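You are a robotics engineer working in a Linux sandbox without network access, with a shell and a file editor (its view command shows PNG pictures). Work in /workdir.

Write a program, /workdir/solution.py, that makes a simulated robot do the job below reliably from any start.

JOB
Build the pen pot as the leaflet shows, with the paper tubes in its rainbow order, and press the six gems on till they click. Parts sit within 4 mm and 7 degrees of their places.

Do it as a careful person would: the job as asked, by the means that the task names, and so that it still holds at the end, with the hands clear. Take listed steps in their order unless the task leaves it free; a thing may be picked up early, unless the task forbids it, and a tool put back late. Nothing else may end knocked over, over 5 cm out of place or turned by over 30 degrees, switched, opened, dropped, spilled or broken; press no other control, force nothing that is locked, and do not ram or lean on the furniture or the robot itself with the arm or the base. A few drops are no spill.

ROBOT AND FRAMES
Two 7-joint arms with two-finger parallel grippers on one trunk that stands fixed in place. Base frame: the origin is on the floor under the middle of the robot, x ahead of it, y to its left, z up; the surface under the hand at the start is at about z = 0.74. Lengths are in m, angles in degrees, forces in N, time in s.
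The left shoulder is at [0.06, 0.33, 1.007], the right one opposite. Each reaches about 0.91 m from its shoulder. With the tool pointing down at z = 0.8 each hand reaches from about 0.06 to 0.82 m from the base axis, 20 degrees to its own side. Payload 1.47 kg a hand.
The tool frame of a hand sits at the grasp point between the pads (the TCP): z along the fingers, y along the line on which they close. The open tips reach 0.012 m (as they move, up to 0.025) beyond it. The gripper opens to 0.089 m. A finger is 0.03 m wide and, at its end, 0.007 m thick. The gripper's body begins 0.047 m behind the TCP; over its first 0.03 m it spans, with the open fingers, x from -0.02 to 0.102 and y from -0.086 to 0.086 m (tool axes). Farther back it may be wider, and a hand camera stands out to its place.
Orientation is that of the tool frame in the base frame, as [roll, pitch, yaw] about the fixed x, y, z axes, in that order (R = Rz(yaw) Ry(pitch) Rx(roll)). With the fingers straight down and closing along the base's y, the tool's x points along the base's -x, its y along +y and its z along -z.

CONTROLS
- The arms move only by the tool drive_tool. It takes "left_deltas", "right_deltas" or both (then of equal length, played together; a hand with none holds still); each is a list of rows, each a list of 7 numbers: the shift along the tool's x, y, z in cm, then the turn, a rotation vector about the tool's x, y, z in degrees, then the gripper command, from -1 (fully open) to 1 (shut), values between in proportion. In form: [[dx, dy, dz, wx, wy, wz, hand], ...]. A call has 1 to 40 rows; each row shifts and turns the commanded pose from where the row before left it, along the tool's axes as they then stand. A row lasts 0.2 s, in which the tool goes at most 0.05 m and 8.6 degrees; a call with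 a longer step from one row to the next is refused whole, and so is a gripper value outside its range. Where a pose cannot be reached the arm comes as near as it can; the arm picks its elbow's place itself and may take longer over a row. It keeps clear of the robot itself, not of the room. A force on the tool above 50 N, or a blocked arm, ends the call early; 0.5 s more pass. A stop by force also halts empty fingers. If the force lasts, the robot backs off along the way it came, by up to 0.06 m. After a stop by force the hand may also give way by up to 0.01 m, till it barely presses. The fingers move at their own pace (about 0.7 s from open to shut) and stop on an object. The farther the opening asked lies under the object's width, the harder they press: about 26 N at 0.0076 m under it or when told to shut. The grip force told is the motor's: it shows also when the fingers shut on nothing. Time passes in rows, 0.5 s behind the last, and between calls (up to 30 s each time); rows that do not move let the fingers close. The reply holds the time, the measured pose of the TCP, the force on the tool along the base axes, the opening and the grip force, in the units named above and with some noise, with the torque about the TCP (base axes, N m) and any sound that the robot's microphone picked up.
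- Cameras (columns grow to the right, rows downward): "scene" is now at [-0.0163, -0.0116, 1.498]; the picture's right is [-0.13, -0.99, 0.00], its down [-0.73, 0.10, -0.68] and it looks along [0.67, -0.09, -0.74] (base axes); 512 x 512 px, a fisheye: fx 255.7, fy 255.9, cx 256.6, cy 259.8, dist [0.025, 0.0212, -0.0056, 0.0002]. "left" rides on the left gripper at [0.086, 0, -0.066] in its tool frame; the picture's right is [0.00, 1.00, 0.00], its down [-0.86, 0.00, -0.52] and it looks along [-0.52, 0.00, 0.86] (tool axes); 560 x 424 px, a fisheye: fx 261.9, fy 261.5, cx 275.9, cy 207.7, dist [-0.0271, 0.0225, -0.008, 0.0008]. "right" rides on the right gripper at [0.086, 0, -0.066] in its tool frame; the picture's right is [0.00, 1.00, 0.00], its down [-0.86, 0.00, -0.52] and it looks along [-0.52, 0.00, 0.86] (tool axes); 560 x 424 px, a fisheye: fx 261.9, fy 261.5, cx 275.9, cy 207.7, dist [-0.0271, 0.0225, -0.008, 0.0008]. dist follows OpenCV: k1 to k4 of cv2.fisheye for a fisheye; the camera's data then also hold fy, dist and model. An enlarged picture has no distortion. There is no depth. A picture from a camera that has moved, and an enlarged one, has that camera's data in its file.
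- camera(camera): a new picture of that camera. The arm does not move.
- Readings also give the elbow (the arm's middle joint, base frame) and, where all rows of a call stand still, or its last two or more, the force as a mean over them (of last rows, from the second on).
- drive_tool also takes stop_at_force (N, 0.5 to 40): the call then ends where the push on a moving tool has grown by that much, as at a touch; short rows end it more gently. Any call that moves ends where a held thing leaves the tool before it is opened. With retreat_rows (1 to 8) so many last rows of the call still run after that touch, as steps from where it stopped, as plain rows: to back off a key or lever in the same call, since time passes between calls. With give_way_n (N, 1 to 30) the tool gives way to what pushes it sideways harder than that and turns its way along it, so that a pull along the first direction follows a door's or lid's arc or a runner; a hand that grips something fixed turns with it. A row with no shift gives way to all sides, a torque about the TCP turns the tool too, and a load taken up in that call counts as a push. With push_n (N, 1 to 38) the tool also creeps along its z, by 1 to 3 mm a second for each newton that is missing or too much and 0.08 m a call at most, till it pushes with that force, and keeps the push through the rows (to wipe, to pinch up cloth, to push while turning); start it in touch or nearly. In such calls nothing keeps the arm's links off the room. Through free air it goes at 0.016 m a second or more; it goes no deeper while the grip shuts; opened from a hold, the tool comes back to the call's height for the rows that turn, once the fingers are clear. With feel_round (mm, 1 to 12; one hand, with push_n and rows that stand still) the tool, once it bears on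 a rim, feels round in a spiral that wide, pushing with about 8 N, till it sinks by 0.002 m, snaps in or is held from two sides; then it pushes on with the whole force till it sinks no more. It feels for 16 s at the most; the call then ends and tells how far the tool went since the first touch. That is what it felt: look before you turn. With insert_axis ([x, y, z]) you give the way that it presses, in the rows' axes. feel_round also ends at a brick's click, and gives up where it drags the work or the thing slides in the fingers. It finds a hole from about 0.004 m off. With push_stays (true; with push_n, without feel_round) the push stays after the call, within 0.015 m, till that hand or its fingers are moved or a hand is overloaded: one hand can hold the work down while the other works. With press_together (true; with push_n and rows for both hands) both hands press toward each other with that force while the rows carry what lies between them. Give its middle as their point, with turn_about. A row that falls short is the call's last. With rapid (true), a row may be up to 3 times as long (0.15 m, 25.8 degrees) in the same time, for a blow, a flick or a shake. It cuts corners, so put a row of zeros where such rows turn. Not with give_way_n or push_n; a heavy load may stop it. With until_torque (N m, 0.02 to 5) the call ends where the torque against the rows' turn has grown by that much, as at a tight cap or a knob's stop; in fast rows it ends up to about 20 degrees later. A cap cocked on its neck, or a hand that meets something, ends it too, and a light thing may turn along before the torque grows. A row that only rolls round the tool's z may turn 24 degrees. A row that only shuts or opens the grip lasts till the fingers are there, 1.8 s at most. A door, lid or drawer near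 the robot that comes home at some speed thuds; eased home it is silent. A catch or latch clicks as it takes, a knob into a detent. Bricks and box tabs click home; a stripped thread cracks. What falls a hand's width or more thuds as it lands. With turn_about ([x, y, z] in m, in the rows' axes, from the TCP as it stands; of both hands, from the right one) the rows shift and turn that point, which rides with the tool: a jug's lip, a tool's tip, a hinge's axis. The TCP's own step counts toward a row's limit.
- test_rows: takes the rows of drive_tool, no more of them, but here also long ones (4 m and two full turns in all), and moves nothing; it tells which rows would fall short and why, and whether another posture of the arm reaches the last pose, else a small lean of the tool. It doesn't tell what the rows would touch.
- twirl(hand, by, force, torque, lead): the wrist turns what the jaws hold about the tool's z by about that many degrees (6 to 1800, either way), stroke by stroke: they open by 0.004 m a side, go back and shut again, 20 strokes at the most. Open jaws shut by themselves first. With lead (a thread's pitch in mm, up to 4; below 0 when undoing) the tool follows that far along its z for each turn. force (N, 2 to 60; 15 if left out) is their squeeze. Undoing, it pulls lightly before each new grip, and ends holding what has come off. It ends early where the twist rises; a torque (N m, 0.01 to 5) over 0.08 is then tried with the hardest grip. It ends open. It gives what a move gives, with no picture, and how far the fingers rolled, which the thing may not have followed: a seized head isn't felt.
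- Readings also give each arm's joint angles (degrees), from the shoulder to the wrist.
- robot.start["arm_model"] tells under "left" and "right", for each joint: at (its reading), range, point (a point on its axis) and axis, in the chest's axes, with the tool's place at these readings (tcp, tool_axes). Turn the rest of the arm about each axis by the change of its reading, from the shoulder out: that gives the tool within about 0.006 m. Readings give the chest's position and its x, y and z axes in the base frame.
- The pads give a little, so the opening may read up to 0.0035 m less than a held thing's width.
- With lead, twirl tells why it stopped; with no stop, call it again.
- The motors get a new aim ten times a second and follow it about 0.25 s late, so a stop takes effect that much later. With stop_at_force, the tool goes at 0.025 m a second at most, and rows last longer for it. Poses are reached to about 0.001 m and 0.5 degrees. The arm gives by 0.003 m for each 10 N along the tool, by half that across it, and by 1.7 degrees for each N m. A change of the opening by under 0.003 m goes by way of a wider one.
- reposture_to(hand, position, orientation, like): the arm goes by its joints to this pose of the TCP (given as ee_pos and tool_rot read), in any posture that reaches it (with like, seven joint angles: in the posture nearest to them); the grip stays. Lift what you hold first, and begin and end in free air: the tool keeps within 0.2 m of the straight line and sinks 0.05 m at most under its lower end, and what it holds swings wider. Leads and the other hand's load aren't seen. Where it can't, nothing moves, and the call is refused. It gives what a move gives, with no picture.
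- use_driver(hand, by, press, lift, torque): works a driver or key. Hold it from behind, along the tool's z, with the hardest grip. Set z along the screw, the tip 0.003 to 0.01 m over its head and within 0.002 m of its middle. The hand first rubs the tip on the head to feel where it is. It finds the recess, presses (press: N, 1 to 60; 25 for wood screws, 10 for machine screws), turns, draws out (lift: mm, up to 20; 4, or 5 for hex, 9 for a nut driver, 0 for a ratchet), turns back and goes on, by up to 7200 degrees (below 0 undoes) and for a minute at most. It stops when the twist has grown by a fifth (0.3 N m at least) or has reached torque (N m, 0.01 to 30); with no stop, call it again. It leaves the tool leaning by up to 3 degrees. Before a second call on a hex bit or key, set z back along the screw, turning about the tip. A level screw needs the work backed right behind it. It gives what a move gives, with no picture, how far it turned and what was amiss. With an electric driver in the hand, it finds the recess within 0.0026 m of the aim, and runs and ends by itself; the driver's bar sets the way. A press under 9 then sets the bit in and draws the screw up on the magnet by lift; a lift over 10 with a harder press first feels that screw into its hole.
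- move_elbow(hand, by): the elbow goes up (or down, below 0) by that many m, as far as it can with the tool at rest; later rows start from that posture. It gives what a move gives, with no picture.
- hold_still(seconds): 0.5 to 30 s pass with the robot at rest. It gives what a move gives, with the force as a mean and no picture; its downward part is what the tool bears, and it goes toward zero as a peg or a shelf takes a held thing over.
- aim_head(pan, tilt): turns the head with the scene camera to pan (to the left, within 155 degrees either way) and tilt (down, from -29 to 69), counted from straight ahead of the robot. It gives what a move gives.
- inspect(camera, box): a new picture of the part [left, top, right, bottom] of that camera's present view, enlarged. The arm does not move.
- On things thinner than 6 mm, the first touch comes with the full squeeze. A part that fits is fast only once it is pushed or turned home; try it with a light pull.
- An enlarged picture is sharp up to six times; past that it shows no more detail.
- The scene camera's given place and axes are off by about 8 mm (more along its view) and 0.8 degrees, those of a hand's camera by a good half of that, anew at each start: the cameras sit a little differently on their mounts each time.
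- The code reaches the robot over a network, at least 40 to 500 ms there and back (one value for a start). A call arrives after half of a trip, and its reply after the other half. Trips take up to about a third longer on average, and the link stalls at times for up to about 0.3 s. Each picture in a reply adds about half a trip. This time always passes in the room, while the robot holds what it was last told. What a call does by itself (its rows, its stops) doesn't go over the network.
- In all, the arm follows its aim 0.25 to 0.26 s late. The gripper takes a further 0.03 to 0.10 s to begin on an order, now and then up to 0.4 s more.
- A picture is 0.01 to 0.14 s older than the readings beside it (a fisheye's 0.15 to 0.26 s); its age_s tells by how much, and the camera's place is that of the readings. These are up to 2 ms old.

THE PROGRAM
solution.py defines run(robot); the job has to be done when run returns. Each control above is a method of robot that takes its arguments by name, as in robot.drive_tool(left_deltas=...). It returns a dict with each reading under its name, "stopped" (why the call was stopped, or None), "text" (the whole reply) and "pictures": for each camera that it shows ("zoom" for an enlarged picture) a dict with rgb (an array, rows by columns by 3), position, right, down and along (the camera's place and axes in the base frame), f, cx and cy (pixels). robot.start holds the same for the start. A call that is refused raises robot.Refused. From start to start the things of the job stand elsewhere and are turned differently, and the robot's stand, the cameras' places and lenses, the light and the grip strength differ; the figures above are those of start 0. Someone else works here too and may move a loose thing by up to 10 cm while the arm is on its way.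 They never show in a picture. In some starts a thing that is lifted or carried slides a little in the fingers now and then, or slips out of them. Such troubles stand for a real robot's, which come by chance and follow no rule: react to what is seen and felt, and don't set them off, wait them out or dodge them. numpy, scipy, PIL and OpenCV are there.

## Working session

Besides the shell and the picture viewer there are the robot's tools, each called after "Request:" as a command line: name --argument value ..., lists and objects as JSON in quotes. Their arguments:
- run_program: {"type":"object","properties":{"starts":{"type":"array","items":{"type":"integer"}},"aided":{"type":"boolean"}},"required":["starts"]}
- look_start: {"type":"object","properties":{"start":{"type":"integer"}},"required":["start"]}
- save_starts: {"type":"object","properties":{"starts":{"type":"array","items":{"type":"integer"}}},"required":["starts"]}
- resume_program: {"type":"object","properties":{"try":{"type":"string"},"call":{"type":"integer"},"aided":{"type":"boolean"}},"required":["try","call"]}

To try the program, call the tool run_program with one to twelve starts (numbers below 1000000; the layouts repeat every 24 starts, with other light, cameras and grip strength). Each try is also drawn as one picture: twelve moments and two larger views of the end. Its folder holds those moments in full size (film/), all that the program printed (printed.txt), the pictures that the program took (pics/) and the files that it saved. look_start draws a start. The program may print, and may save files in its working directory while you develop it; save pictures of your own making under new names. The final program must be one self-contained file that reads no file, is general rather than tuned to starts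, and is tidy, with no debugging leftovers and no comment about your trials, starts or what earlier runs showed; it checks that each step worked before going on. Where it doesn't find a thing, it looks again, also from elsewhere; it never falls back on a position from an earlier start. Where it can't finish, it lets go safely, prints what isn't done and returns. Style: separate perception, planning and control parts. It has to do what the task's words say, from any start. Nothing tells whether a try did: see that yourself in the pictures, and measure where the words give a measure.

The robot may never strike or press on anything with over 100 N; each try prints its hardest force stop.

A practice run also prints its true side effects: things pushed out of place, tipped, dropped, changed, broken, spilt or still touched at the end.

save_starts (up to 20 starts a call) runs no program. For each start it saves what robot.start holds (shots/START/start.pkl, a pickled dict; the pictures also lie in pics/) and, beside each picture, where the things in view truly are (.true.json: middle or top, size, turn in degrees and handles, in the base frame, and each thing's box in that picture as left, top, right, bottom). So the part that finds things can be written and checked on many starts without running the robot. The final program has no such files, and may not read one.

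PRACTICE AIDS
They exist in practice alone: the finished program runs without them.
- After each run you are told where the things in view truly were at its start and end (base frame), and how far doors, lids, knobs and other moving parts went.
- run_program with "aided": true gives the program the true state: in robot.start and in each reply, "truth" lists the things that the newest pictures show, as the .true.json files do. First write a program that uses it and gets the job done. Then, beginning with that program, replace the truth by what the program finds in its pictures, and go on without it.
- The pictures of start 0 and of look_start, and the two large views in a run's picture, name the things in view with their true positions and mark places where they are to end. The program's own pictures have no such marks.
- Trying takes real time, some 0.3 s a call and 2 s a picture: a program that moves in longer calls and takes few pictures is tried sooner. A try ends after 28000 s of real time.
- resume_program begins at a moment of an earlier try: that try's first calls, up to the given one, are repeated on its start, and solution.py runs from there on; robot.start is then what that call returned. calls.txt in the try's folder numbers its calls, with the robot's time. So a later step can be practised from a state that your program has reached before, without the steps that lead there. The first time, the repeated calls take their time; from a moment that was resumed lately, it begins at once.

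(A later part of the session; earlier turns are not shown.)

```bash
cd /workdir && sed -n 1,300p src/c_planning.py
```

```text
# ======================================================================================================
# Planning
# ======================================================================================================

# ----------------------------------------- What is known so far ---------------------------------------

class Bench:
    """The work: where the base and the leaflet stand, what is built and what still lies about."""

    def __init__(self, base, leaflet):
        self.base, self.leaflet = base, leaflet
        self.built = {}  # by step
        self.loose, self.pegs = [], []
        self.blanks = []  # guesses that a close look did not bear out
        self.hemmed_in = []  # parts that no hand could get at
        self.tried = []  # moves that were begun since a part was last built in

    @property
    def mat(self):
        return self.base.p[2]

    @property
    def steps_left(self):
        return [step for step in range(len(STEPS)) if step not in self.built]

    @property
    def steps_due(self):
        """The steps that may be done now. The tubes may go on in any order, and so may the gems."""
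        return [step for step in self.steps_left if STEPS[step][0] is STEPS[self.steps_left[0]][0]]

    @property
    def ceiling(self):
        """Hands and loads travel above this height."""
        return 0.02 + max([self.mat + RING_HEIGHT] + [part.top[2] for part in self.built.values()])

    @property
    def pot(self):
        """Points round what is built, with a margin."""
        parts = [part.surroundings(0.005) for part in self.built.values()]
        return np.vstack([self.base(BASE_DISC), self.base(BASE_SHELL), *parts])

    def floor(self, points, margin=0.0):
        """The height of the table, the mat or the base under each point."""
        local = self.base.inverse()(points)[..., :2]
        on_mat = np.all((local > MAT_BOUNDS[0] - margin) & (local < MAT_BOUNDS[1] + margin), axis=-1)
        return self.mat - MAT_THICKNESS * ~on_mat + BASE_HEIGHT * (apart(points, self.base.p) < BASE_RADIUS + margin)

    @property
    def roof(self):
        """The height at which the next part comes to rest if it falls on the pot."""
        tops = [part.top[2] for part in self.built.values() if part.kind is not STEPS[self.steps_left[0]][0]]
        return max(tops, default=self.mat + BASE_HEIGHT)

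    def ground(self, points):
        """The height at which that part comes to rest at each point."""
        return np.where(apart(points, self.base.p) < COLLAR.radius, self.roof, self.floor(points))

    def off_wall(self, points):
        return points[..., 1] - self.base.p[1] - WALL

    def bears(self, part):
        """Whether the part can lie so without reaching into the floor."""
        return (part.hull[:, 2] - self.floor(part.hull, -0.004)).min() > -0.004

    def crowds_pot(self, part):
        return apart(part.hull, self.base.p).min() < BASE_RADIUS + 0.015

    def seated(self, step):
        """The part of this step where it belongs."""
        kind, colour = STEPS[step]
        if kind is TUBE:
            seat = self.base @ Pose(PEG_CIRCLE * toward(FIRST_PEG + 30 * step) + BASE_HEIGHT * UP)
        elif kind is LINER:
            seat = self.base @ Pose(BASE_HEIGHT * UP)
        elif kind is COLLAR:
            seat = self.base @ Pose(COLLAR_SEAT * UP, turn(UP, FIRST_PEG))
        else:
            seat = Pose(self.built[COLLAR_STEP].pose(STUDS[step - COLLAR_STEP - 1]))
        return Part(kind, colour, seat)

    def before_gems(self):
        """The bench as it will be with the pot built up to the collar and the tubes' store empty."""
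        bench = Bench(self.base, self.leaflet)
        bench.built = {step: self.seated(step) for step in range(COLLAR_STEP + 1)}
        bench.loose = self.known(GEM, "pink")
        bench.pegs = self.pegs + [Part(STORE_PEG, "", part.pose) for part in self.loose if part.kind is TUBE]
        return bench

    def obstacles(self, without=None):
        """Points on the mat's rim and on everything that stands on the mat or the table."""
        parts = [part for part in (*self.built.values(), *self.loose, *self.pegs) if part is not without]
        trim = [part.pose(COLLAR_TRIM) for part in parts if part.kind is COLLAR]
        return np.vstack([self.base(BASE_SHELL), self.base(MAT_RIM), *trim] + [p.pose(p.kind.shell) for p in parts])

    def free_spots(self, part, radius):
        """Places on the mat before the base with more than this much room round them, the roomiest first."""
        spots = self.base([(x, y, 0) for x in (-0.12, -0.08) for y in np.arange(-0.3, 0.31, 0.05)])
        room = apart(spots[:, None], self.obstacles(part)).min(axis=1)
        worth = np.minimum(room, 0.07) - 0.05 * apart(spots, self.base.p) - 0.02 * apart(spots, part.middle)
        return spots[best_of(np.where(room > radius + 0.005, worth + 1, 0), spots, 0, 0.08, 4)]

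    def known(self, kind, colour):
        return [part for part in self.loose if (part.kind, part.colour) == (kind, colour)]

    def revise(self, old, new=None):
        self.loose = [part for part in self.loose if part is not old] + [new] * (new is not None)

    def notice(self, view, screens=()):
        """Bring the list of loose parts up to date with a picture. Screens are things that block the view."""
        if view.tool:
            self.leaflet = measure_leaflet(view, self.leaflet)
        view, loose = view.without([self.pot, self.leaflet.corners, *screens]), []
        for (kind, colour), count in Counter(STEPS[step] for step in self.steps_left).items():
            unseen = [part for part in self.known(kind, colour) if not view.has_in_sight(part, self.loose)]
            settled = unseen + [part for part in self.blanks if (part.kind, part.colour) == (kind, colour)]
            found = find_parts(view, kind, colour, self.mat)
            found = [on_floor(view.camera, part, self.floor(part.middle)) for part in found]
            found = [part for part in found if self.within_bounds(part) and not explained(view, part, settled, 0.01)]
            loose += sorted(unseen + found, key=lambda part: -part.score)[:count]
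        self.loose = loose

    def notice_on_pot(self, view, like):
        """Add a missing part of this kind and colour, if the picture shows one on the pot or against it."""
        kind, colour = like.kind, like.colour
        if len(self.known(kind, colour)) < sum(STEPS[step] == (kind, colour) for step in self.steps_left):
            found = find_parts(self.singling_out(view, like), kind, colour, self.roof)
            reach = COLLAR.radius if kind is GEM else BASE_RADIUS + kind.height / 2 + kind.radius
            self.loose += [part for part in found if part.score > 0.1 and apart(part.middle, self.base.p) < reach][:1]

    def singling_out(self, view, part):
        """The view without the pixels of other parts, which may hide this one or be taken for it."""
        loose = [other for other in self.loose if other.colour != part.colour or other.score > 0.7]
        others = [other for other in (*self.built.values(), *loose) if other is not part]
        screens = [other.hull for other in others if other.kind is COLLAR and other.lowest > part.middle[2]]
        screens += [self.base(BASE_DISC)] * (part.kind is COLLAR)
        return view.without(screens, [other for other in others if other.kind is not COLLAR])

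    def within_bounds(self, part):
        x, y, _ = self.base.inverse()(part.middle)
        return -0.25 < x < 0.3 and abs(y) < 0.6 and self.leaflet.clearance(part.middle) > -0.01


# ------------------------------------------- Hands and arms -------------------------------------------

SHOULDERS = {"left": np.array([0.06, 0.33, 1.007]), "right": np.array([0.06, -0.33, 1.007])}
INWARD = {"left": -1, "right": 1}
UPPER_ARM, FOREARM, WRIST_OFFSET, HAND_LENGTH = 0.298, 0.351, 0.076, 0.247
LONGEST_STRETCH = 0.635
FINGER = 0.015  # half its width
ARM_ROOM = 0.16  # kept between the wrist and the wall; the elbow needs it too
WIDE_OPEN = 0.089


def attitude(bearing, lean):
    """Fingers down, with the camera's side toward the bearing and the tips leaning that way."""
    return turn(UP, bearing) @ turn(LEFT, -lean) * (1, -1, -1)


def twist_of(side, tool):
    """How far the hand's bearing is from the direction in which the arm reaches out. It can turn farther inward."""
    middle = 30 * INWARD[side]
    return middle + wrap(heading(tool.R[:, 1]) + 90 - heading(tool.p - SHOULDERS[side]) - middle)


def tip_reach(opening):
    """How far the fingertips stand out beyond the TCP."""
    return float(np.interp(opening, [0.025, 0.043, 0.06, 0.075, WIDE_OPEN], [0.0252, 0.0238, 0.0212, 0.0175, 0.0125]))


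@lru_cache
def hand_boxes(opening):
    """The hand as boxes in the tool frame, each by its limits in x, y and z: fingertips first, wrist last."""
    tip, gap = tip_reach(opening), opening / 2
    finger = [(0.007, -0.013, 0), (0.016, -0.040, -0.013), (0.030, -0.055, -0.040)]
    boxes = [[(-FINGER, FINGER), sorted((side * gap, side * (gap + thick))), (tip + back, tip + front)]
             for thick, back, front in finger for side in (-1, 1)]
    knuckles = max(gap + 0.046, 0.057)
    return np.array(boxes + [
        [(-0.027, 0.027), (-knuckles, knuckles), (-0.080, tip - 0.052)],
        [(-0.060, 0.043), (-0.056, 0.056), (-0.140, -0.073)],
        [(0.060, 0.111), (-0.019, 0.019), (-0.100, -0.049)],
        [(-0.048, 0.048), (-0.053, 0.053), (-0.290, -0.140)]])


@lru_cache
def hand_corners(opening):
    return np.array([list(product(*box)) for box in hand_boxes(opening)])


def wrist_of(side, tool):
    joint = tool.p - HAND_LENGTH * tool.axis
    outward = joint - SHOULDERS[side]
    return joint - WRIST_OFFSET * unit(outward - (outward @ tool.axis) * tool.axis)


def stretch_of(side, tool):
    return np.linalg.norm(wrist_of(side, tool) - SHOULDERS[side])


def excess(value, limit, scale):
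    return (max(value - limit, 0) / scale) ** 2


def bend_of(side, tool):
    """The angle between forearm and hand. Where it passes through zero, the wrist turns over."""
    reach = wrist_of(side, tool) - SHOULDERS[side]
    stretch = np.linalg.norm(reach)
    at_wrist = math.acos(min((FOREARM ** 2 + stretch ** 2 - UPPER_ARM ** 2) / (2 * FOREARM * stretch), 1))
    return angle_between(reach, tool.axis) - math.degrees(at_wrist) - 13


def strain(side, tool):
    """How awkward this pose is for the arm; it climbs steeply toward the limits and is infinite beyond them."""
    wrist = wrist_of(side, tool)
    reach = wrist - SHOULDERS[side]
    stretch, twist = np.linalg.norm(reach), INWARD[side] * twist_of(side, tool)
    overtwist = max(-twist - 120, twist + 70 * max(tool.R[2, 0], 0) - 180)
    if not 0.24 < stretch < LONGEST_STRETCH + 0.008 or overtwist > 12 or wrist[0] < 0.2:
        return math.inf
    bend, across = bend_of(side, tool), INWARD[side] * heading(reach)
    if bend < 5:
        return math.inf
    return (excess(stretch, 0.58, 0.04) + excess(stretch, LONGEST_STRETCH - 0.005, 0.002)
            + excess(-stretch, -0.34, 0.06) + excess(-bend, -30, 7) + excess(across, 46, 4)
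            + (twist / 100) ** 2 + excess(overtwist, 0, 3) + excess(180 - tool.tilt, 50, 12))


def gap_between(boxes, points):
    squares = sum(np.maximum(np.maximum(low[:, None] - values, values - high[:, None]), 0) ** 2
                  for values, (low, high) in zip(points.T, boxes.transpose(1, 2, 0)))
    return math.sqrt(squares.min(initial=1))


def clearance(bench, side, tool, opening, points):
    """The gap between the hand and the nearest of the points, the leaflet and the floor."""
    corners = tool(hand_corners(opening))
    over_floor = corners[..., 2] - bench.floor(corners, 0.002)
    if over_floor.min() < 0.001:
        return 0.0
    near, wrist = points[:, 2] > corners[..., 2].min() - 0.0015, wrist_of(side, tool)
    return min(gap_between(hand_boxes(opening), tool.inverse()(points[near])), over_floor[6:].min(),
               bench.leaflet.clearance(corners).min() - 0.001, wrist[2] - bench.mat - 0.07,
               np.linalg.norm(points[near] - wrist, axis=1).min(initial=1) - 0.07,
               bench.off_wall(corners).min() - 0.01, bench.off_wall(wrist) - ARM_ROOM + 0.01)


def lowest_of(tool, opening):
    return tool(hand_corners(opening))[..., 2].min()


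def cruising(bench, tool, opening, load=None):
    """The pose raised, where need be, until the hand and its load are above everything on the table."""
    lowest = lowest_of(tool, opening)
    if load:
        lowest = min(lowest, load.at(tool @ load.pose).lowest)
    return tool.shifted(max(bench.ceiling - lowest, 0) * UP)


def way_up(bench, tool, opening, load=None):
    """Poses that lead from this one to cruising height; from under the collar's rim they first lead outward."""
    way, lowest = [tool], lowest_of(tool, opening) - bench.mat
    while (COLLAR_STEP in bench.built and lowest < COLLAR_SEAT and len(way) < 8
           and gap_between(hand_boxes(opening), way[-1].inverse()(bench.base(UNDER_COLLAR))) < 0.007):
        low = lowest_of(way[-1], opening) < bench.mat + 0.03
        way.append(way[-1].shifted(0.016 * UP if low else 0.012 * toward(heading(tool.p - bench.base.p))))
    return way[1:] + [cruising(bench, way[-1], opening, load)]


def taken_by_top(part):
    return part.stands or part.kind is COLLAR


def hovering(tool, opening, part):
    """The pose drawn back, upward or along the part, until the fingertips are a little short of it."""
    way = part.pose.axis if taken_by_top(part) else UP
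    return tool.shifted(((part.hull @ way).max() + 0.022 - (tool(hand_corners(opening)[:2]) @ way).min()) * way)


def drawn_in(bench, side, tool, opening):
    """The pose brought off the wall, and back toward the shoulder until it is within reach and clear of the leaflet."""
    room = min(bench.off_wall(wrist_of(side, tool)) - ARM_ROOM, bench.off_wall(tool(hand_corners(opening))).min() - 0.02)
    tool = tool.shifted(max(-room, 0) * LEFT)
    back = 0.005 * toward(heading(SHOULDERS[side] - tool.p))
    for _ in range(60):
        if (stretch_of(side, tool) < LONGEST_STRETCH
                and bench.leaflet.clearance(tool(hand_corners(opening))).min() > 0.008):
            break
        tool = tool.shifted(back)
    return tool


def eased(side, tool):
    """The pose with the hand brought toward the vertical until the wrist is in no danger of turning over."""
    while bend_of(side, tool) < 20 and tool.tilt < 175:
        tool = Pose(tool.p, turn(unit(np.cross(UP, tool.axis)), 3) @ tool.R)
    return tool


def bypass(bench, start, end):
```

```bash
cd /workdir && sed -n 301,586p src/c_planning.py
```

```text
    """The corners of a way that leads round the pot and not across it: what falls in is hard to get out."""
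    share = np.clip((bench.base.p - start)[:2] @ (end - start)[:2] / (apart(start, end) ** 2 + 1e-9), 0, 1)
    nearest = start + share * (end - start)
    miss = 0.09 - apart(nearest, bench.base.p)
    return [start, *[nearest + miss * toward(heading(nearest - bench.base.p))] * bool(0 < share < 1 and miss > 0), end]


def crossing(bench, side, start, end, opening, load):
    """Poses that lead from one pose to another over everything, without winding up the wrist."""
    bearings = [twist_of(side, pose) + heading(pose.p - SHOULDERS[side]) for pose in (start, end)]
    first, last = (turn(UP, -bearing) @ pose.R for bearing, pose in zip(bearings, (start, end)))
    leaning = turn_between(first, last)
    angle = math.hypot(bearings[1] - bearings[0], np.linalg.norm(leaning))
    corners = np.array(bypass(bench, start.p, end.p) if load and load.kind in (TUBE, GEM) else (start.p, end.p))
    marks = np.r_[0, np.cumsum(np.linalg.norm(np.diff(corners, axis=0), axis=1) + 1e-9)]
    count = math.ceil(max(marks[-1] / 0.04, angle / 7.5))
    poses = [Pose([np.interp(s * marks[-1], marks, values) for values in corners.T],
                  turn(UP, np.interp(s, (0, 1), bearings)) @ first @ turn(leaning, s)) for s in np.arange(1, count) / count]
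    return [drawn_in(bench, side, cruising(bench, eased(side, pose), opening, load), opening) for pose in poses] + [end]


def viewpoint(bench, side, mount, target, twist=0, lean=25, drop=0.0):
    """A pose of the open hand from which its camera sees the target; as far below the ceiling as is safe."""
    points = bench.obstacles()
    for slant, depth in product(range(lean, -16, -5), np.linspace(drop, 0, 1 + round(drop / 0.02))):
        R = attitude(heading(target - SHOULDERS[side]) + twist, slant)
        tool = cruising(bench, Pose(target, R), WIDE_OPEN).shifted(-depth * UP)
        camera = tool @ mount
        aimed_at = camera.p + camera.axis * (target[2] - camera.p[2]) / camera.axis[2]
        tool = drawn_in(bench, side, tool.shifted(target - aimed_at), WIDE_OPEN)
        if bend_of(side, tool) > 22 and (not depth or clearance(bench, side, tool, WIDE_OPEN, points) > 0.025):
            break
    return tool


def vantage_points(bench, side, mount, part):
    """Up to three poses, well apart, from which the hand's camera has a clear view of the part."""
    points, chosen = bench.obstacles(part) - part.middle, []
    for twist, lean in ((-70, 0), (70, 0), (0, 25), (0, -10), (-100, 25), (100, 25), (-70, 45), (70, 45)):
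        tool = viewpoint(bench, side, mount, part.middle, twist, lean, 0.08)
        ray = unit((tool @ mount).p - part.middle)
        in_the_way = np.linalg.norm(points - np.maximum(dot(points, ray), 0.04) * ray, axis=1).min() < 0.015
        if not in_the_way and strain(side, tool) < 20 and all(angle_between(ray, other) > 20 for _, other in chosen):
            chosen.append((tool, ray))
    return sorted([tool for tool, _ in chosen[:3]], key=lambda tool: twist_of(side, tool))


def nearer_side(point):
    return "left" if point[1] > 0 else "right"


# ----------------------------------------------- Grips ------------------------------------------------

@dataclass(frozen=True)
class Hold:
    """How a kind of part is held."""
    level: float  # the height on the standing part from which the pads bear downward
    depth: float  # how far the fingers reach below that level
    width: float  # the opening when it is held
    wide: float  # the opening to take it
    loose: float  # the opening to let go of it
    askew: float  # how far its axis may point along the line on which the fingers close, as a cosine
    aside: float = 0.0  # from the TCP to the part's axis, along that line


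HOLDS = {
    TUBE: Hold(TUBE.height, 0.012, 0.014, 0.034, 0.022, 0.83),
    LINER: Hold(LINER.height, 0.013, 0.0425, 0.064, 0.056, 0.5),
    COLLAR: Hold(COLLAR.height, 0.0135, 0.0335, 0.046, 0.046, 0, 0.0264),  # by its wall, one finger in the bore
    GEM: Hold(0.009, 0.007, 0.014, 0.028, 0.020, 2),
}
SLIDE = 0.0165  # tubes and the liner slide the last bit by themselves: the fingers do not fit into the ring
AWKWARD = 14  # a move that costs more is better made in two
RESTING_TILTS = {  # the stages by which a fallen part is righted, the last first; a gem falls the rest of each
    TUBE: ((0, 180), (90,)), LINER: ((0,), (90,)), COLLAR: ((0,),), GEM: ((0, 15, 30), (75, 90, 100), (130,)),
}


@dataclass
class Move:
    side: str
    pick: Pose
    opening: float
    goals: list
    cost: float

    def resembles(self, side, pick):
        return side == self.side and apart(pick.p, self.pick.p) < 0.03 and np.trace(pick.R.T @ self.pick.R) > 2.8


def pad_point(lean, depth, centred, opening):
    """The point between the pads that lies this far above their lowest corner, well inside their edges."""
    sin, cos = abs(math.sin(math.radians(lean))), math.cos(math.radians(lean))
    slope = max(sin / cos, 1e-6)
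    if centred:
        along = (min(2 * FINGER * cos, depth / slope) - depth * slope) / 2
    else:
        along = np.clip(0.3 * depth / slope, 0.003, FINGER * cos)
    x = along * cos + depth * sin - FINGER
    return np.array([x if lean >= 0 else -x, 0, tip_reach(opening) - depth * cos + along * sin])


def squared_up(part):
    """The part in a frame that suits the planner: quite upright, or with a level y axis where it lies."""
    if part.kind is COLLAR:
        return part
    if not part.stands:
        return part.at(Pose(part.pose.p, turn(UP, heading(part.pose.axis)) @ turn(LEFT, part.pose.tilt)))
    held = np.array([0, 0, HOLDS[part.kind].level])
    R = tipped_to(part.pose.axis) if part.pose.tilt > 4 else np.eye(3)
    return part.at(Pose(part.pose(held) - R @ held, R))


def standing_picks(part):
    """Poses in which a hand may take the part by its top, each with a measure of how little it is liked."""
    kind, hold = part.kind, HOLDS[part.kind]
    frame, held = tipped_to(part.pose.axis), part.pose((0, 0, hold.level))
    for bearing, lean, aside in product(range(-180, 180, 15), range(-24, 49, 6), {hold.aside, -hold.aside}):
        depth = min(hold.depth, 0.007 + abs(lean) / 3000) if kind is COLLAR else hold.depth
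        R = frame @ attitude(bearing, lean)
        pad = pad_point(lean, depth, kind is COLLAR, hold.width) + aside * LEFT
        yield Pose(held - R @ pad, R), ((lean - 8) / 20) ** 2
        if kind is not COLLAR and lean % 12 == 0:  # off the pads' middle, where the part stands close to something
            for x, share in product((-0.011, -0.006, 0.006, 0.011), (1, 0.6)):
                yield Pose(held - R @ (x, 0, tip_reach(hold.width) - share * depth), R), 6 / share + (lean / 20) ** 2


def fallen_picks(part):
    """The same for a part that lies. It is best taken squarely across its axis, with much of it between the pads.

    Taken askew, it swings round as the fingers close. A gem may also be taken by its ends.
    """
    kind, hold = part.kind, HOLDS[part.kind]
    tip, spine = tip_reach(hold.width), part.pose(np.linspace((0, 0, 0), (0, 0, hold.level), 60))
    shell, palm = part.pose(kind.shell), hand_boxes(hold.width)[6:]
    if kind is GEM:
        places, enough = list(product([0.005], np.linspace(-0.012, 0.012, 7), (0.003, 0.005, 0.008))), 0.008
    else:
        places, enough = list(product(np.linspace(0.007, 0.088, 5), (-0.011, 0, 0.011), (0.004, 0.01))), 0.01
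    for R in (attitude(*angles) for angles in product(range(0, 360, 10), range(-30, 55, 6))):
        askew = abs(R[:, 1] @ part.pose.axis)
        dislike = R[2, 0] ** 2 + min((askew / 0.14) ** 2, 8 + (1 - askew ** 2) / 0.02 if kind is GEM else math.inf)
        for level, x, inset in places if askew < hold.askew else ():
            pick = Pose(part.pose((0, 0, level)) - R @ (x, 0, tip - inset), R)
            across, _, along = pick.inverse()(spine).T
            covered = hold.level * np.mean(ramp(np.minimum(FINGER - np.abs(across), tip - along), 0.002, 0.003))
            if covered > enough / 3 and gap_between(palm, pick.inverse()(shell)) > 0.003:
                yield pick, dislike + excess(-covered, -enough, enough / 4)


def following(pick, before, after):
    """The pick pose for a part that proves to stand a little differently."""
    held = (0, 0, HOLDS[after.kind].level)
    hinge = np.cross(before.pose.axis, after.pose.axis)
    swing = turn(unit(hinge), angle_between(before.pose.axis, after.pose.axis))
    return Pose(after.pose(held) + swing @ (pick.p - before.pose(held)), swing @ pick.R)


def pinched(kind, grip):
    """The point on the axis of a held part, in the part's frame, that lies between the pads."""
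    return np.clip((0.02 * UP - grip.p) @ grip.axis, 0, kind.height) * UP


def gripped(tool, part):
    """The part's pose in the tool's frame once the fingers have drawn it into their middle and squared it."""
    grip = tool.inverse() @ squared_up(part).pose
    lengthwise = LEFT if part.kind is GEM and abs(grip.axis[1]) > 0.76 else 1 - LEFT
    point, axis = pinched(part.kind, grip), unit(grip.axis * lengthwise)
    side = unit(np.cross(axis, grip.R[:, 0]) if part.kind is COLLAR else (grip.R[:, 1] + 1e-9) * (1 - lengthwise))
    R = np.column_stack([np.cross(side, axis), side, axis])
    held = grip(point)
    held[1] = math.copysign(HOLDS[part.kind].aside, held[1])
    return Pose(held - R @ point, R)


def release_poses(bench, step):
    """Where the part of this step is let go, at all turns at which it looks the same."""
    part = bench.seated(step)
    pose = part.pose.shifted(SLIDE * (part.kind in (TUBE, LINER)) * UP)
    return [pose @ Pose(R=turn(UP, angle)) for angle in range(0, 360, 60 if part.kind is COLLAR else 15)]


def resting_poses(bench, part):
    """Sets of poses on free spots of the mat, the best first: upright, or lying so that the next grip can right it."""
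    kind, judge = part.kind, Judge(bench, part.kind, part)

    def handy(pose):
        R = attitude(heading(pose.axis) + 180, 45)
        pick = Pose(part.at(pose).middle + 0.003 * UP - R @ pad_point(45, 0.005, True, HOLDS[kind].width), R)
        return min(judge.cost(side, pick, HOLDS[kind].wide, pick.inverse() @ pose) for side in SHOULDERS) < 5

    for tilts in ((0,),) if part.stands else RESTING_TILTS[kind]:
        poses = []
        spots = bench.free_spots(part, kind.height / 2 if tilts[0] else kind.radius + 0.01)
        for spot, tilt, angle in product(spots, tilts, range(0, 360, 15)):
            R = turn(UP, angle) @ turn(LEFT, tilt)
            pose = Pose(spot + rest_height(kind, R[:, 2]) * UP - R[:, 2] * kind.height / 2, R)
            if not tilts[0] or handy(pose):
                poses.append(pose)
        yield poses


class Judge:
    """Rates poses of a hand that takes a part or puts it down."""

    def __init__(self, bench, kind, without):
        self.bench, self.kind, self.points, self.costs = bench, kind, bench.obstacles(without), {}

    def cost(self, side, tool, opening, grip):
        key = side, opening, *np.round(tool.p, 4), *np.round(tool.R[:, :2].ravel(), 3)
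        if key not in self.costs:
            cost = strain(side, tool)
            if cost < math.inf:
                cost = max(cost, strain(side, cruising(self.bench, tool, opening, Part(self.kind, "", grip))))
            if cost < math.inf:
                gap = clearance(self.bench, side, tool, opening, self.points)
                for pose in way_up(self.bench, tool, opening)[:-1] if gap > 0.001 else ():
                    gap = min(gap, clearance(self.bench, side, pose, opening, self.points))
                cost += excess(-gap, -0.012, 0.004) + excess(-gap, -0.003, 0.0005) if gap > 0.001 else math.inf
            self.costs[key] = cost
        return self.costs[key]

    def best_goal(self, side, tool, grip, goals, limit=math.inf):
        """The cost and the goal, or None, to which a hand that is at tool can best bring its load.

        Where the fingertips would meet the mat before the load does, the load has to fall the rest.
        """
        opening, ungrip, best = HOLDS[self.kind].loose, grip.inverse(), None
        for goal in goals:
            place = goal @ ungrip
            drop = max(self.bench.mat + 0.0015 - place(hand_corners(opening)[0])[:, 2].min(), 0)
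            cost = (drop / 0.002) ** 2 + (1 - place.R[:, 1] @ tool.R[:, 1]) / 2
            if cost < limit and place.axis[2] < 0.1:
                cost += self.cost(side, place.shifted(drop * UP), opening, grip)
                if cost < limit:
                    limit, best = cost, goal
        return limit, best


class Planner:
    """Finds moves for one part, from the present poses of the hands. Grips that were tried in vain come last."""

    def __init__(self, bench, part, hands):
        self.bench, self.part, self.judge, self.picks = bench, part, Judge(bench, part.kind, part), []
        picks, least = (standing_picks if taken_by_top(part) else fallen_picks)(squared_up(part)), math.inf
        for (pick, dislike), (side, tool) in product(sorted(picks, key=lambda pick: pick[1]), hands.items()):
            if dislike > least + (5 if part.stands else AWKWARD):
                break
            cost, opening = self.best_opening(side, pick)
            if cost < math.inf:
                way = apart(pick.p, tool.p) / 0.5 + np.linalg.norm(turn_between(tool.R, pick.R)) / 100
                tried = sum(move.resembles(side, pick) for move in bench.tried)
                self.picks.append(Move(side, pick, opening, [], cost + dislike + way + 3 * tried))
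                least = min(least, self.picks[-1].cost)
        self.picks.sort(key=lambda move: move.cost)

    def best_opening(self, side, pick):
        """The cost of a pick and the opening to come down with. A long part that lies askew needs a wider one."""
        hold, grip = HOLDS[self.part.kind], pick.inverse() @ self.part.pose
        if self.judge.cost(side, pick, hold.width, grip) == math.inf:
            return math.inf, None
        more = 0.036 * math.tan(math.asin(abs(grip.axis[1]))) * (self.part.kind in (TUBE, LINER)) - 0.003
        openings = [min(round(opening + max(more, 0), 3), WIDE_OPEN) for opening in (hold.wide, hold.loose)]
        return min((self.judge.cost(side, pick, opening, grip) + tight, opening)
                   for opening, tight in zip(openings, (0, 5)))

    def move_to(self, goals, limit=AWKWARD):
        """The easiest way to take the part to one of the goals with one grip; None if all cost more than the limit."""
        best = None
        for move in self.picks:
            if move.cost > limit - 0.3:
                break
            cost, goal = self.judge.best_goal(move.side, move.pick, gripped(move.pick, self.part), goals, limit - move.cost)
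            if goal:
                best = replace(move, goals=goals, cost=move.cost + cost)
                limit = best.cost
        return best

    def next_move(self, goals):
        """A move to one of the goals or, where one grip won't do, to a pose on the way there; None without room."""
        move = self.part.stands and self.move_to(goals)
        if move or not self.picks:
            return move or None
        stages = list(resting_poses(self.bench, self.part))
        ways = (self.move_to(poses, self.picks[0].cost + more) for more in (10, 40) for poses in stages)
        return next(filter(None, ways), None)
```

```bash
cd /workdir && cat src/d_control.py
```

```text
# ======================================================================================================
# Control
# ======================================================================================================

CAMERA_MOUNT = Pose((0.0863, 0, -0.0664), np.array([[0, 1, 0], [-0.8563, 0, -0.5165], [-0.5165, 0, 0.8563]]).T)
PARKING = {"left": Pose((0.22, 0.39, 1.1), attitude(-15, 20)), "right": Pose((0.22, -0.39, 1.1), attitude(15, 20))}
PARKED_JOINTS = [-25, -75, -7, 147, 7, 93, -42]  # the arms' joints count as mirror images
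TABLE_HEIGHT = 0.74


class Rig:
    """The robot's controls, with the newest readings."""

    def __init__(self, robot):
        self.robot, self.readings, self.snaps = robot, dict(robot.start), 0

    def call(self, control, **arguments):
        try:
            reply = getattr(self.robot, control)(**arguments)
        except self.robot.Refused as refusal:
            raise Trouble(f"{control} was refused: {refusal}") from refusal
        self.readings.update(reply)
        self.snaps += any(line.startswith("heard") and "snap" in line for line in reply["text"].splitlines())
        return reply

    def enlarge(self, name, lens, camera, points):
        """An enlarged picture that takes in the points, as far as the camera sees them."""
        size = np.array(lens["rgb"].shape[1::-1])
        pixels = fisheye_pixels(lens, camera, points).clip(0, size)
        half = np.clip(np.ptp(pixels, axis=0).max() / 2, size[0] / 12, size[1] / 2)
        middle = np.clip((pixels.min(axis=0) + pixels.max(axis=0)) / 2, half, size - half)
        box = [int(edge) for edge in (*(middle - half), *(middle + half))]
        return self.call("inspect", camera=name, box=box)["pictures"]["zoom"]


def camera_of(picture):
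    return Pose(picture["position"], np.column_stack([picture["right"], picture["down"], picture["along"]]))


class Head:
    def __init__(self, rig):
        self.rig = rig

    def look(self, pan=0, tilt=52):
        """The table before the robot in one sharp picture of standard brightness."""
        self.rig.call("aim_head", pan=pan, tilt=tilt)
        plain = self.rig.call("camera", camera="scene")["pictures"]["scene"]
        strips = Pose(R=turn(UP, pan))([[(x, y + side, TABLE_HEIGHT) for x in (0.28, 0.95) for side in (-0.22, 0.22)]
                                        for y in (-0.4, 0, 0.4)])
        pictures = [self.rig.enlarge("scene", plain, camera_of(plain), strip) for strip in strips]
        tiles = [View(p["rgb"].astype(np.float32), camera_of(p), p["f"], (p["cx"], p["cy"])) for p in pictures]
        view = stitch(tiles, np.vstack([*strips, *(strips + 0.06 * UP)]), 1000)
        return view.tinted(150 / np.median(view.rgb[..., 1][view.rgb[..., 1] > 0]))


class Arm:
    """An arm with its hand and camera. The load is the part that it holds, posed in the tool's frame."""

    def __init__(self, rig, side):
        self.rig, self.side = rig, side
        self.lens, self.mount, self.gains = rig.robot.start["pictures"][side], CAMERA_MOUNT, 1.0
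        self.aim, self.asked, self.load, self.parked = self.pose, WIDE_OPEN, None, False

    @property
    def pose(self):
        R = Rotation.from_euler("xyz", self.rig.readings[self.side + "_tool_rot"], degrees=True).as_matrix()
        return Pose(self.rig.readings[self.side + "_ee_pos"], R)

    @property
    def opening(self):
        return round(self.rig.readings[self.side + "_opening"], 3)

    @property
    def held(self):
        return self.load.at(self.pose @ self.load.pose)

    @property
    def fingers(self):
        """The pieces of the hand that show in its own camera."""
        return list(self.pose(hand_corners(self.opening)[:7]))

    def look(self, points):
        picture = self.rig.enlarge(self.side, self.lens, self.pose @ self.mount, points)
        rgb = picture["rgb"].astype(np.float32)
        return View(rgb, self.pose @ self.mount, picture["f"], (picture["cx"], picture["cy"]), self.pose).tinted(self.gains)

    def rows_to(self, target, pace):
        spin = turn_between(self.aim.R, target.R)
        count = math.ceil(max(np.linalg.norm(target.p - self.aim.p) / pace, np.linalg.norm(spin) / 8.4, 1))
        shifts = [(target.p - self.aim.p) / count @ self.aim.R @ turn(spin, i / count) for i in range(count)]
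        self.aim = target
        return [[*map(float, 100 * shift), *map(float, spin / count), 1 - 2 * self.asked / WIDE_OPEN] for shift in shifts]

    @property
    def astray(self):
        return (np.linalg.norm(self.pose.p - self.aim.p) > 0.006
                or np.linalg.norm(turn_between(self.aim.R, self.pose.R)) > 3)

    def drive(self, poses, pace, **options):
        """Send the rows that lead through the poses. Returns why they were stopped, or None."""
        rows = [row for pose in poses for row in self.rows_to(pose, pace)]
        self.parked = False
        for first in range(0, len(rows), 40):
            stopped = self.rig.call("drive_tool", **{self.side + "_deltas": rows[first:first + 40]}, **options)["stopped"]
            if stopped:
                self.aim = self.pose
                return stopped
        return None

    def follow(self, poses, pace=0.045, rest=2, **options):
        """Drive through the poses, at most pace a row, and rest. Returns whether a touch stopped the hand."""
        poses, guarded = [*poses] + [poses[-1]] * rest, "stop_at_force" in options
        stopped = self.drive(poses, pace, **options)
        if self.load and self.asked == 0 and self.opening < HOLDS[self.load.kind].width / 2:
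            stopped = "the held thing left the tool"
        if stopped and "left the tool" in stopped:
            lost, self.load = self.load, None
            if lost:
                raise Trouble(f"the {lost} slipped out of the fingers")
            stopped = self.drive(poses, pace, **options)
        if guarded and stopped:
            return True
        if self.astray:
            stopped = self.drive([self.aim] * 4, pace)
        if self.astray and np.linalg.norm(self.pose.p - self.aim.p) < 0.015:
            self.aim = self.pose
            stopped = self.drive(poses[-1:] * 3, pace)
        if stopped or self.astray:
            self.aim = self.pose
            raise Trouble(f"the {self.side} arm did not get through: {stopped or 'it fell short'}")
        # The arm's own aim cannot be read: the one kept here leans toward where the arm is found to be.
        self.aim = Pose((self.aim.p + self.pose.p) / 2, self.aim.R @ turn(turn_between(self.aim.R, self.pose.R), 0.5))
        return False

    @property
    def elbow_out(self):
        """Whether the elbow has swung out to the side of the line from the shoulder to the wrist."""
        shoulder, elbow = SHOULDERS[self.side], np.array(self.rig.readings[self.side + "_elbow"])
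        sideways = toward(heading(wrist_of(self.side, self.pose) - shoulder) + math.copysign(90, shoulder[1]))
        return not self.parked and (elbow - shoulder) @ sideways > 0.05

    def raise_elbow(self):
        if self.elbow_out:
            with suppress(Trouble):
                self.rig.call("move_elbow", hand=self.side, by=0.15)

    def travel(self, bench, target, opening=None):
        """Go up, across and down; the fingers take the new opening on the way."""
        widest = max(self.opening, opening or 0)
        rising, sinking = (way_up(bench, pose, widest, self.load) for pose in (self.aim, target))
        way = crossing(bench, self.side, rising[-1], sinking[-1], widest, self.load)
        if sinking[-1].p[2] > target.p[2] + 0.002:
            way += sinking[::-1] + [target]
        if rising[-1].p[2] > self.aim.p[2] + 0.002:
            if self.elbow_out or opening not in (None, self.asked):
                self.follow(rising + rising[-1:], rest=0)
            else:
                way = rising + rising[-1:] + way
        self.raise_elbow()
        self.asked = opening or self.asked
        self.follow(way)

    def reach(self, target, pace, **options):
        """Move straight there, and again while the readings put the hand off. Returns whether a touch stopped it."""
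        for _ in range(3):
            if self.follow([target], pace, **options):
                return True
            if np.linalg.norm(self.pose.p - target.p) < 0.0012:
                break
        return False

    def bring(self, goal, pace=0.03, **options):
        """Move straight until the load has this pose."""
        return self.follow([goal @ self.load.pose.inverse()], pace, **options)

    def ease_to(self, goal):
        """The same with care, where nothing should be in the way."""
        if self.bring(goal, 0.005, stop_at_force=6):
            raise Trouble(f"something is in the way of the {self.load}")

    def line_up(self, goal, pace=0.03, within=0.0005):
        """Bring the load there, and again while the readings put its foot off to the side."""
        for _ in range(4):
            self.bring(goal, pace)
            if apart(self.held.pose.p, goal.p) < within:
                break

    def grip(self, opening):
        self.asked = opening
        self.drive([self.aim] * 2, 1)

    def rise(self, by):
        self.follow([self.aim.shifted(by * UP)])

    def park(self, bench=None):
        """Take the hand out of the way of the other and of the head's view."""
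        if self.parked:
            return
        if bench:
            self.follow(way_up(bench, self.aim, self.opening, self.load), rest=0)
            with suppress(Trouble):
                self.follow([drawn_in(bench, self.side, self.aim.shifted(0.06 * UP), self.opening)], rest=0)
        self.raise_elbow()
        target = PARKING[self.side]
        self.rig.call("reposture_to", hand=self.side, position=target.p.tolist(), like=PARKED_JOINTS,
                      orientation=Rotation.from_matrix(target.R).as_euler("xyz", degrees=True).tolist())
        self.aim, self.parked = self.pose, True
```

```bash
cd /workdir && cat src/e_job.py
```

```text
# ======================================================================================================
# The job
# ======================================================================================================

CALIBRATION_VIEWS = ((-70, 15, 0.0), (-45, 40, 0.0), (0, 25, 0.08), (70, 15, 0.06), (0, 5, 0.06))  # twist, lean, drop
NUDGES = np.vstack([np.zeros((2, 3)), ring(1.0, 0, 6)[[0, 3, 1, 4, 2, 5]]])
SEAT_PLAY = {  # how far a seated part may lie from its place: three shifts, three turns
    TUBE: [0.001, 0.001, 0.001, 1.5, 1.5, 0], LINER: [0.001, 0.001, 0.001, 1, 1, 0],
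    COLLAR: [0.002, 0.002, 0.001, 1, 1, 3], GEM: [0.001, 0.001, 0.0005, 1, 1, 0],
}


class Builder:
    def __init__(self, robot):
        self.rig = Rig(robot)
        self.head = Head(self.rig)
        self.arms = {side: Arm(self.rig, side) for side in SHOULDERS}
        self.bench, self.head_error = None, None
        self.step, self.taken = 0, None  # the step in hand, and its part as it lay

    def planner(self, part):
        return Planner(self.bench, part, {side: arm.aim for side, arm in self.arms.items()})

    def use(self, side):
        """This arm, with the other out of its way."""
        for arm in self.arms.values():
            if arm.side != side:
                arm.park(self.bench)
        return self.arms.get(side)

    # ------------------------------------------- Looking ----------------------------------------------

    def overview(self):
        """The head's picture of the table in standard colours, and where it shows the base."""
        self.use(None)
        for pan, tilt in ((0, 52), (20, 47), (-20, 47), (0, 58)):
            view = self.head.look(pan, tilt)
            base = find_base(view, TABLE_HEIGHT + MAT_THICKNESS)
            if base is not None:
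                view = view.tinted(white_balance(view, base))
                beads, centre = find_beads(view, base)
                return view, centre if len(beads) > BEAD_COUNT / 3 else base
        raise Trouble("the base is nowhere to be seen")

    def set_up(self):
        """Find everything with the head; then measure the base, and with it the errors of all cameras."""
        view, base = self.overview()
        leaflet = find_leaflet(view, base) or Leaflet(Pose(base + 0.14 * AHEAD), 0.3)
        self.bench = Bench(Pose(base), leaflet)
        self.bench.notice(view)
        shots = [shot for side in ("left", "right") for shot in self.bead_pictures(self.use(side))]
        mounts, self.bench.base, misfit = calibrate(shots, dict.fromkeys(self.arms, CAMERA_MOUNT), self.bench.base.p)
        if misfit > 0.0004:
            raise Trouble("the pictures of the base do not agree")
        for side, arm in self.arms.items():
            arm.mount = mounts[side]
            arm.gains = np.median([white_balance(v, self.bench.base.p) for s, v, _ in shots if s == side], axis=0)
        self.head_error = self.bench.base.p - base
        view.camera = view.camera.shifted(self.head_error)
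        self.bench.leaflet.foot = leaflet.foot.shifted(self.head_error)
        self.bench.loose = []
        self.bench.notice(view)

    def bead_pictures(self, arm):
        bench, shots, middle = self.bench, [], self.bench.base.p
        for twist, lean, drop in CALIBRATION_VIEWS:
            view = self.look_over(arm, middle, 0.068 if shots else 0.085, twist, lean, drop)
            pixels, centre = find_beads(view, middle)
            if len(pixels) > BEAD_COUNT / 3:
                shots.append((arm.side, view, pixels))
                middle = centre
        if len(shots) < 3:
            raise Trouble(f"the {arm.side} hand's camera does not show the base well")
        return shots

    def survey(self):
        self.use(None)
        view = self.head.look()
        view.camera = view.camera.shifted(self.head_error)
        self.bench.notice(view.tinted(white_balance(view, self.bench.base.p)))

    def look_over(self, arm, place, radius, *stance):
        """Bring the open hand to where its camera sees the place, and take a picture."""
        arm.travel(self.bench, viewpoint(self.bench, arm.side, arm.mount, place, *stance), WIDE_OPEN)
        return arm.look(place + ring(radius))

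    def locate(self, kind, colour):
        """The loose parts of this kind. Where none is known, the head looks again, and then the hands."""
        bench = self.bench
        if not bench.known(kind, colour):
            self.survey()
        places = [bench.base((x, y, 0)) for y in (-0.38, -0.13, 0.13, 0.38) for x in (-0.15, 0.08)[::int(np.sign(y))]]
        for place in places + places:
            if bench.known(kind, colour):
                break
            arm = self.use(nearer_side(place))
            bench.notice(self.look_over(arm, place, 0.16), arm.fingers)
            if place is places[-1]:
                bench.blanks = []
        if not bench.known(kind, colour):
            raise Trouble(f"no {Part(kind, colour, Pose())} is to be found")
        return bench.known(kind, colour)

    def glance(self, part, goals):
        """Look at the part's neighbourhood from above. Returns the part as it is seen from there."""
        bench, move = self.bench, part.stands and self.planner(part).move_to(goals)
        arm = self.use(move.side if move else nearer_side(part.middle))
        if move:
            arm.travel(bench, cruising(bench, move.pick, move.opening), move.opening)
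            view = arm.look(part.pose.p + ring(0.14))
        else:
            view = self.look_over(arm, part.middle, 0.14)
        bench.notice(view, arm.fingers)
        near = [other for other in bench.known(part.kind, part.colour) if apart(other.middle, part.middle) < 0.12]
        return min(near or [part], key=lambda other: apart(other.middle, part.middle))

    def examine(self, part):
        """Measure a part that may lie in any way, from several sides. Returns None where it is not there."""
        bench, arm, views = self.bench, self.use(nearer_side(part.middle)), []
        around = part.middle + ring(0.02 + part.kind.radius + 0.7 * part.kind.height, part.lowest - part.middle[2])
        for tool in vantage_points(bench, arm.side, arm.mount, part):
            arm.travel(bench, tool, WIDE_OPEN)
            view = arm.look(np.vstack([around, part.hull]))
            views.append(bench.singling_out(view.without([bench.leaflet.corners, *arm.fingers]), part))
        seen = views and measure_fallen(views, part)
        return seen if seen and bench.bears(seen) else None

    # ---------------------------------------- Taking and leaving --------------------------------------

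    def choose(self):
        """The step to do next and the easiest part for it. One that crowds the pot goes first, a hemmed-in one last."""
        bench = self.bench
        for step in sorted(bench.steps_due, key=lambda step: not any(map(bench.crowds_pot, bench.known(*STEPS[step])))):
            goals = release_poses(bench, step)
            parts = [part for part in self.locate(*STEPS[step])
                     if all(apart(part.middle, other.middle) > 0.015 for other in bench.hemmed_in)]

            def effort(part):
                move = part.stands and self.planner(part).move_to(goals)
                return not bench.crowds_pot(part), part.score < 0.3, move.cost if move else AWKWARD

            if parts:
                return step, min(parts, key=effort) if len(parts) > 1 else parts[0]
        bench.hemmed_in = []
        return self.choose()

    def approach(self, part, goals):
        """Come over the part until a close look agrees with the plan. Returns the part and the move."""
        bench, part, examined = self.bench, self.glance(part, goals), False
        for _ in range(5):
            move, seen = (examined or part.stands) and self.planner(part).next_move(goals), None
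            if move:
                arm = self.use(move.side)
                arm.travel(bench, hovering(move.pick, move.opening, part), move.opening)
                view = bench.singling_out(arm.look(part.surroundings(0.013)), part)
                if examined and (view.hides(part, 0.5) or overlap(view, part, patch_seen(view, part)) > 0.4):
                    return part, move
                seen = sight(view, part, bench.ground)
            elif examined:
                bench.hemmed_in.append(part)
                raise Trouble(f"there is no room to take the {part}")
            examined, seen = not seen, seen or self.examine(part)
            bench.revise(part, seen)
            if not seen:
                bench.blanks.append(part)
                raise Trouble(f"the {part} is not where it was seen")
            before, after, part = squared_up(part), squared_up(seen), seen
            if not examined and apart(before.middle, after.middle) < 0.005 and before.pose.axis @ after.pose.axis > 0.996:
                return part, replace(move, pick=following(move.pick, before, after))
        raise Trouble(f"the {part} does not stay put")

    def fetch(self, part, goals):
        """Take the part. Returns the arm and the goals that it can be brought to."""
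        part, move = self.approach(part, goals)
        arm = self.arms[move.side]
        self.bench.tried.append(move)
        if arm.reach(move.pick, 0.005, stop_at_force=6) and np.linalg.norm(arm.pose.p - move.pick.p) > 0.002:
            raise Trouble(f"the fingers met something on their way to the {part}")
        arm.grip(0)
        self.bench.revise(part)
        if abs(arm.opening - HOLDS[part.kind].width) > 0.0035 or arm.pose.p[2] > move.pick.p[2] + 0.003:
            arm.grip(move.opening)
            raise Trouble(f"the fingers did not close on the {part} as they should")
        arm.load, self.taken = part.at(gripped(arm.pose, part)), squared_up(part)
        if part.kind is TUBE and part.stands and not self.bench.crowds_pot(part):
            self.bench.pegs.append(Part(STORE_PEG, "", part.pose))
        return arm, move.goals

    def check_load(self, arm):
        """Measure how the load sits in the fingers."""
        held = arm.held
        view = arm.look(held.surroundings(0.009))
        seen = measure_held(view, held, held.pose(pinched(held.kind, arm.load.pose)))
        if seen.score > 0.45:
            arm.load = seen.at(view.tool.inverse() @ seen.pose)

    def goal_for(self, arm, goals):
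        """The handiest of the goals for the load as it is held, or None. Each grip is a little deeper or shallower."""
        judge = Judge(self.bench, arm.load.kind, None)
        ways = [judge.best_goal(arm.side, arm.aim, arm.load.pose.shifted(slack * UP), goals)
                for slack in (0, 0.002)]
        return min(ways, key=lambda way: way[0])[1]

    def carry(self, arm, goals, aside=np.zeros(3)):
        """Bring the load over one of the goals, or this much beside it, and return that goal."""
        for _ in range(3):
            grip, goal = arm.load.pose, self.goal_for(arm, goals)
            if not goal:
                break
            arm.travel(self.bench, cruising(self.bench, goal.shifted(aside) @ grip.inverse(), arm.opening, arm.load))
            self.check_load(arm)
            if np.abs(arm.load.hull - arm.load.at(grip).hull).max() < 0.003:
                return goal
        raise Trouble(f"the {arm.load} sits badly in the fingers")

    def let_go(self, arm):
        """Open the fingers and lift them off. Returns the part as it was held."""
        part, arm.load = arm.held, None
        arm.grip(HOLDS[part.kind].loose)
        arm.rise(0.04)
        return part

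    def put_down(self, arm, goal):
        """Lower the load till it, or a fingertip, touches; let go, and note where it has come to rest."""
        arm.bring(goal.shifted(0.025 * UP))
        arm.bring(goal.shifted(-0.008 * UP), 0.002, stop_at_force=3)
        part = self.let_go(arm)
        if part.pose.tilt > 170 or part.pose.tilt < 45:
            part = part_about(part.kind, part.colour, part.middle, UP, 1.0)
            part = sight(arm.look(part.surroundings(0.025)), part, self.bench.floor) or part
        self.bench.revise(None, part)

    def set_down(self, arm, goals):
        self.put_down(arm, self.carry(arm, goals))

    def empty_hands(self):
        """Put what the hands hold on a free spot or, failing that, back where it was."""
        for arm in self.arms.values():
            for goals in resting_poses(self.bench, self.taken) if arm.load else ():
                with suppress(Trouble):
                    if arm.load:
                        self.set_down(arm, goals)
            if arm.load:
                arm.travel(self.bench, cruising(self.bench, self.bench.tried[-1].pick, arm.opening, arm.load))
                self.put_down(arm, self.bench.tried[-1].pick @ arm.load.pose)

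    # ------------------------------------------- Building ---------------------------------------------

    def lower(self, arm, goal, rise, force):
        """Lower the load from this far over the goal, trying a little to each side while it is held up."""
        for way in NUDGES:
            aim = goal.shifted(0.0015 * way)
            arm.line_up(aim.shifted(rise * UP), 0.004)
            arm.bring(aim.shifted(-0.001 * UP), 0.005, stop_at_force=force)
            if arm.held.pose.p[2] < goal.p[2] + 0.0025:
                return
            arm.rise(goal.p[2] + rise - arm.held.pose.p[2])
            self.check_load(arm)
        raise Trouble(f"the {arm.load} will not go down")

    def verify(self, arm, step):
        """Look whether the part of this step sits where it belongs, and if so count it; a gem must have clicked."""
        expected = self.bench.seated(step)
        if expected.kind is GEM and self.rig.snaps <= len(self.bench.built) - COLLAR_STEP - 1:
            return False
        view = arm.look(expected.surroundings(0.008))
        seen = measure_at(view, expected, SEAT_PLAY[expected.kind], 0.003)
        good = (seen.score > 0.5 and np.linalg.norm(seen.top - expected.top) < 0.004
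                and shows_colour(view, seen) and right_way_up(view, seen))
        if good:
            self.bench.built[step] = seen
        return good

    def leave_in_place(self, arm):
        part = self.let_go(arm)
        if not self.verify(arm, self.step):
            raise Trouble(f"the {part} is not in its place")

    def fit_tube(self, arm, goals):
        """Come in from outside the ring, so as not to land on a neighbour, and go down on the peg."""
        outward = 0.013 * toward(heading(goals[0].p - self.bench.base.p))
        rise = PEG_HEIGHT - BASE_HEIGHT - SLIDE + 0.005
        goal = self.carry(arm, goals, outward)
        arm.ease_to(goal.shifted(outward + rise * UP))
        self.lower(arm, goal, rise, 4)
        self.leave_in_place(arm)

    def fit_liner(self, arm, goals):
        self.lower(arm, self.carry(arm, goals), TUBE.height - SLIDE + 0.006, 6)
        self.leave_in_place(arm)

    def fit_collar(self, arm, goals):
        self.lower(arm, self.carry(arm, goals), RING_HEIGHT - COLLAR_SEAT + 0.005, 8)
        self.leave_in_place(arm)

    def check_collar(self, arm):
        """The collar has some play on the tubes, so it is measured anew for each gem."""
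        collar = self.bench.built[COLLAR_STEP]
        view = arm.look(collar.surroundings(0.005))
        seen = fit_outline([view], collar, [0.002, 0.002, 0.0003, 0.3, 0.3, 1.5])
        if seen.score < 0.35 and not shows_colour(view, collar):
            self.bench.built = {step: part for step, part in self.bench.built.items() if step < COLLAR_STEP}
            raise Trouble("the collar is no longer in its place")
        if seen.score > 0.35:
            collar.pose = seen.pose

    def fit_gem(self, arm, goals):
        """Press the gem on its stud. One that stays on top of the stud tells by that how deep it sits in the hand."""
        snaps = self.rig.snaps
        goal = self.carry(arm, goals, 0.034 * UP)
        for way in NUDGES:
            self.check_collar(arm)
            aim = Pose(self.bench.seated(self.step).pose.p + 0.0012 * way, goal.R)
            arm.ease_to(aim.shifted(0.009 * UP))
            arm.line_up(aim.shifted((STUD_HEIGHT + 0.0015) * UP), 0.003)
            touched = arm.bring(aim.shifted(-0.009 * UP), 0.001, stop_at_force=7)
            if self.rig.snaps > snaps:
                self.leave_in_place(arm)
                return
            contact = arm.pose
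            arm.rise(0.03)
            self.check_load(arm)
            gem = arm.load.at(contact @ arm.load.pose)
            if touched and abs(gem.pose.p[2] - aim.p[2] - STUD_HEIGHT) > 0.001:
                gem = on_floor(contact @ arm.mount, gem, aim.p[2] + STUD_HEIGHT)
                arm.load = gem.at(contact.inverse() @ gem.pose)
        raise Trouble("the gem will not click on")

    def gem_in_the_way(self):
        """A gem that the pot, once it stands, would keep the hands from; or None."""
        later = self.bench.before_gems()
        goals = release_poses(later, COLLAR_STEP + 1)
        near = [gem for gem in later.loose if apart(gem.middle, later.base.p) < 0.13]
        return next((gem for gem in near if not Planner(later, gem, PARKING).move_to(goals, 6)), None)

    def go_on(self):
        """Bring one part to its place, or a stage nearer to it."""
        gem = not self.bench.built and len(self.bench.tried) < 5 and self.gem_in_the_way()
        if gem:
            self.set_down(*self.fetch(gem, []))
            return
        self.step, part = self.choose()
        goals = release_poses(self.bench, self.step)
        arm, reachable = self.fetch(part, goals)
        fit = {TUBE: self.fit_tube, LINER: self.fit_liner, COLLAR: self.fit_collar, GEM: self.fit_gem}[part.kind]
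        (fit if reachable is goals else self.set_down)(arm, reachable)

    def recover(self):
        """Empty the hands, see whether the part has come to its place or on the pot, and look at the table afresh."""
        self.empty_hands()
        self.use(None)
        steps = [step for step in self.bench.steps_due if STEPS[step] == STEPS[self.step]]
        if steps:
            expected = self.bench.seated(steps[0])
            arm = self.use(nearer_side(expected.top))
            view = self.look_over(arm, self.bench.base(RING_HEIGHT * UP), 0.1, 0, 10)
            for step in steps:
                self.verify(arm, step)
            self.bench.notice_on_pot(view.without(arm.fingers), expected)
        self.survey()

    @property
    def steps_left(self):
        return self.bench.steps_left if self.bench else range(len(STEPS))

    def build(self):
        """Work through the steps; give up after many goes in a row that build nothing in."""
        goes, troubled = 0, False
        while self.steps_left and goes < 24:
            goes, before = goes + 1, len(self.steps_left)
            try:
                (self.set_up if self.head_error is None else self.recover if troubled else self.go_on)()
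                troubled = False
            except Trouble as trouble:
                print(f"{trouble}; trying again")
                troubled = True
            if len(self.steps_left) < before:
                goes, self.bench.tried = 0, []

    def stand_back(self):
        with suppress(Trouble):
            self.empty_hands()
        with suppress(Trouble):
            self.use(None)


def run(robot):
    builder = Builder(robot)
    builder.build()
    builder.stand_back()
    if builder.steps_left:
        print("Not done: " + ", ".join(str(Part(*STEPS[step], Pose())) for step in builder.steps_left))
    else:
        print("The pen pot is built.")
```

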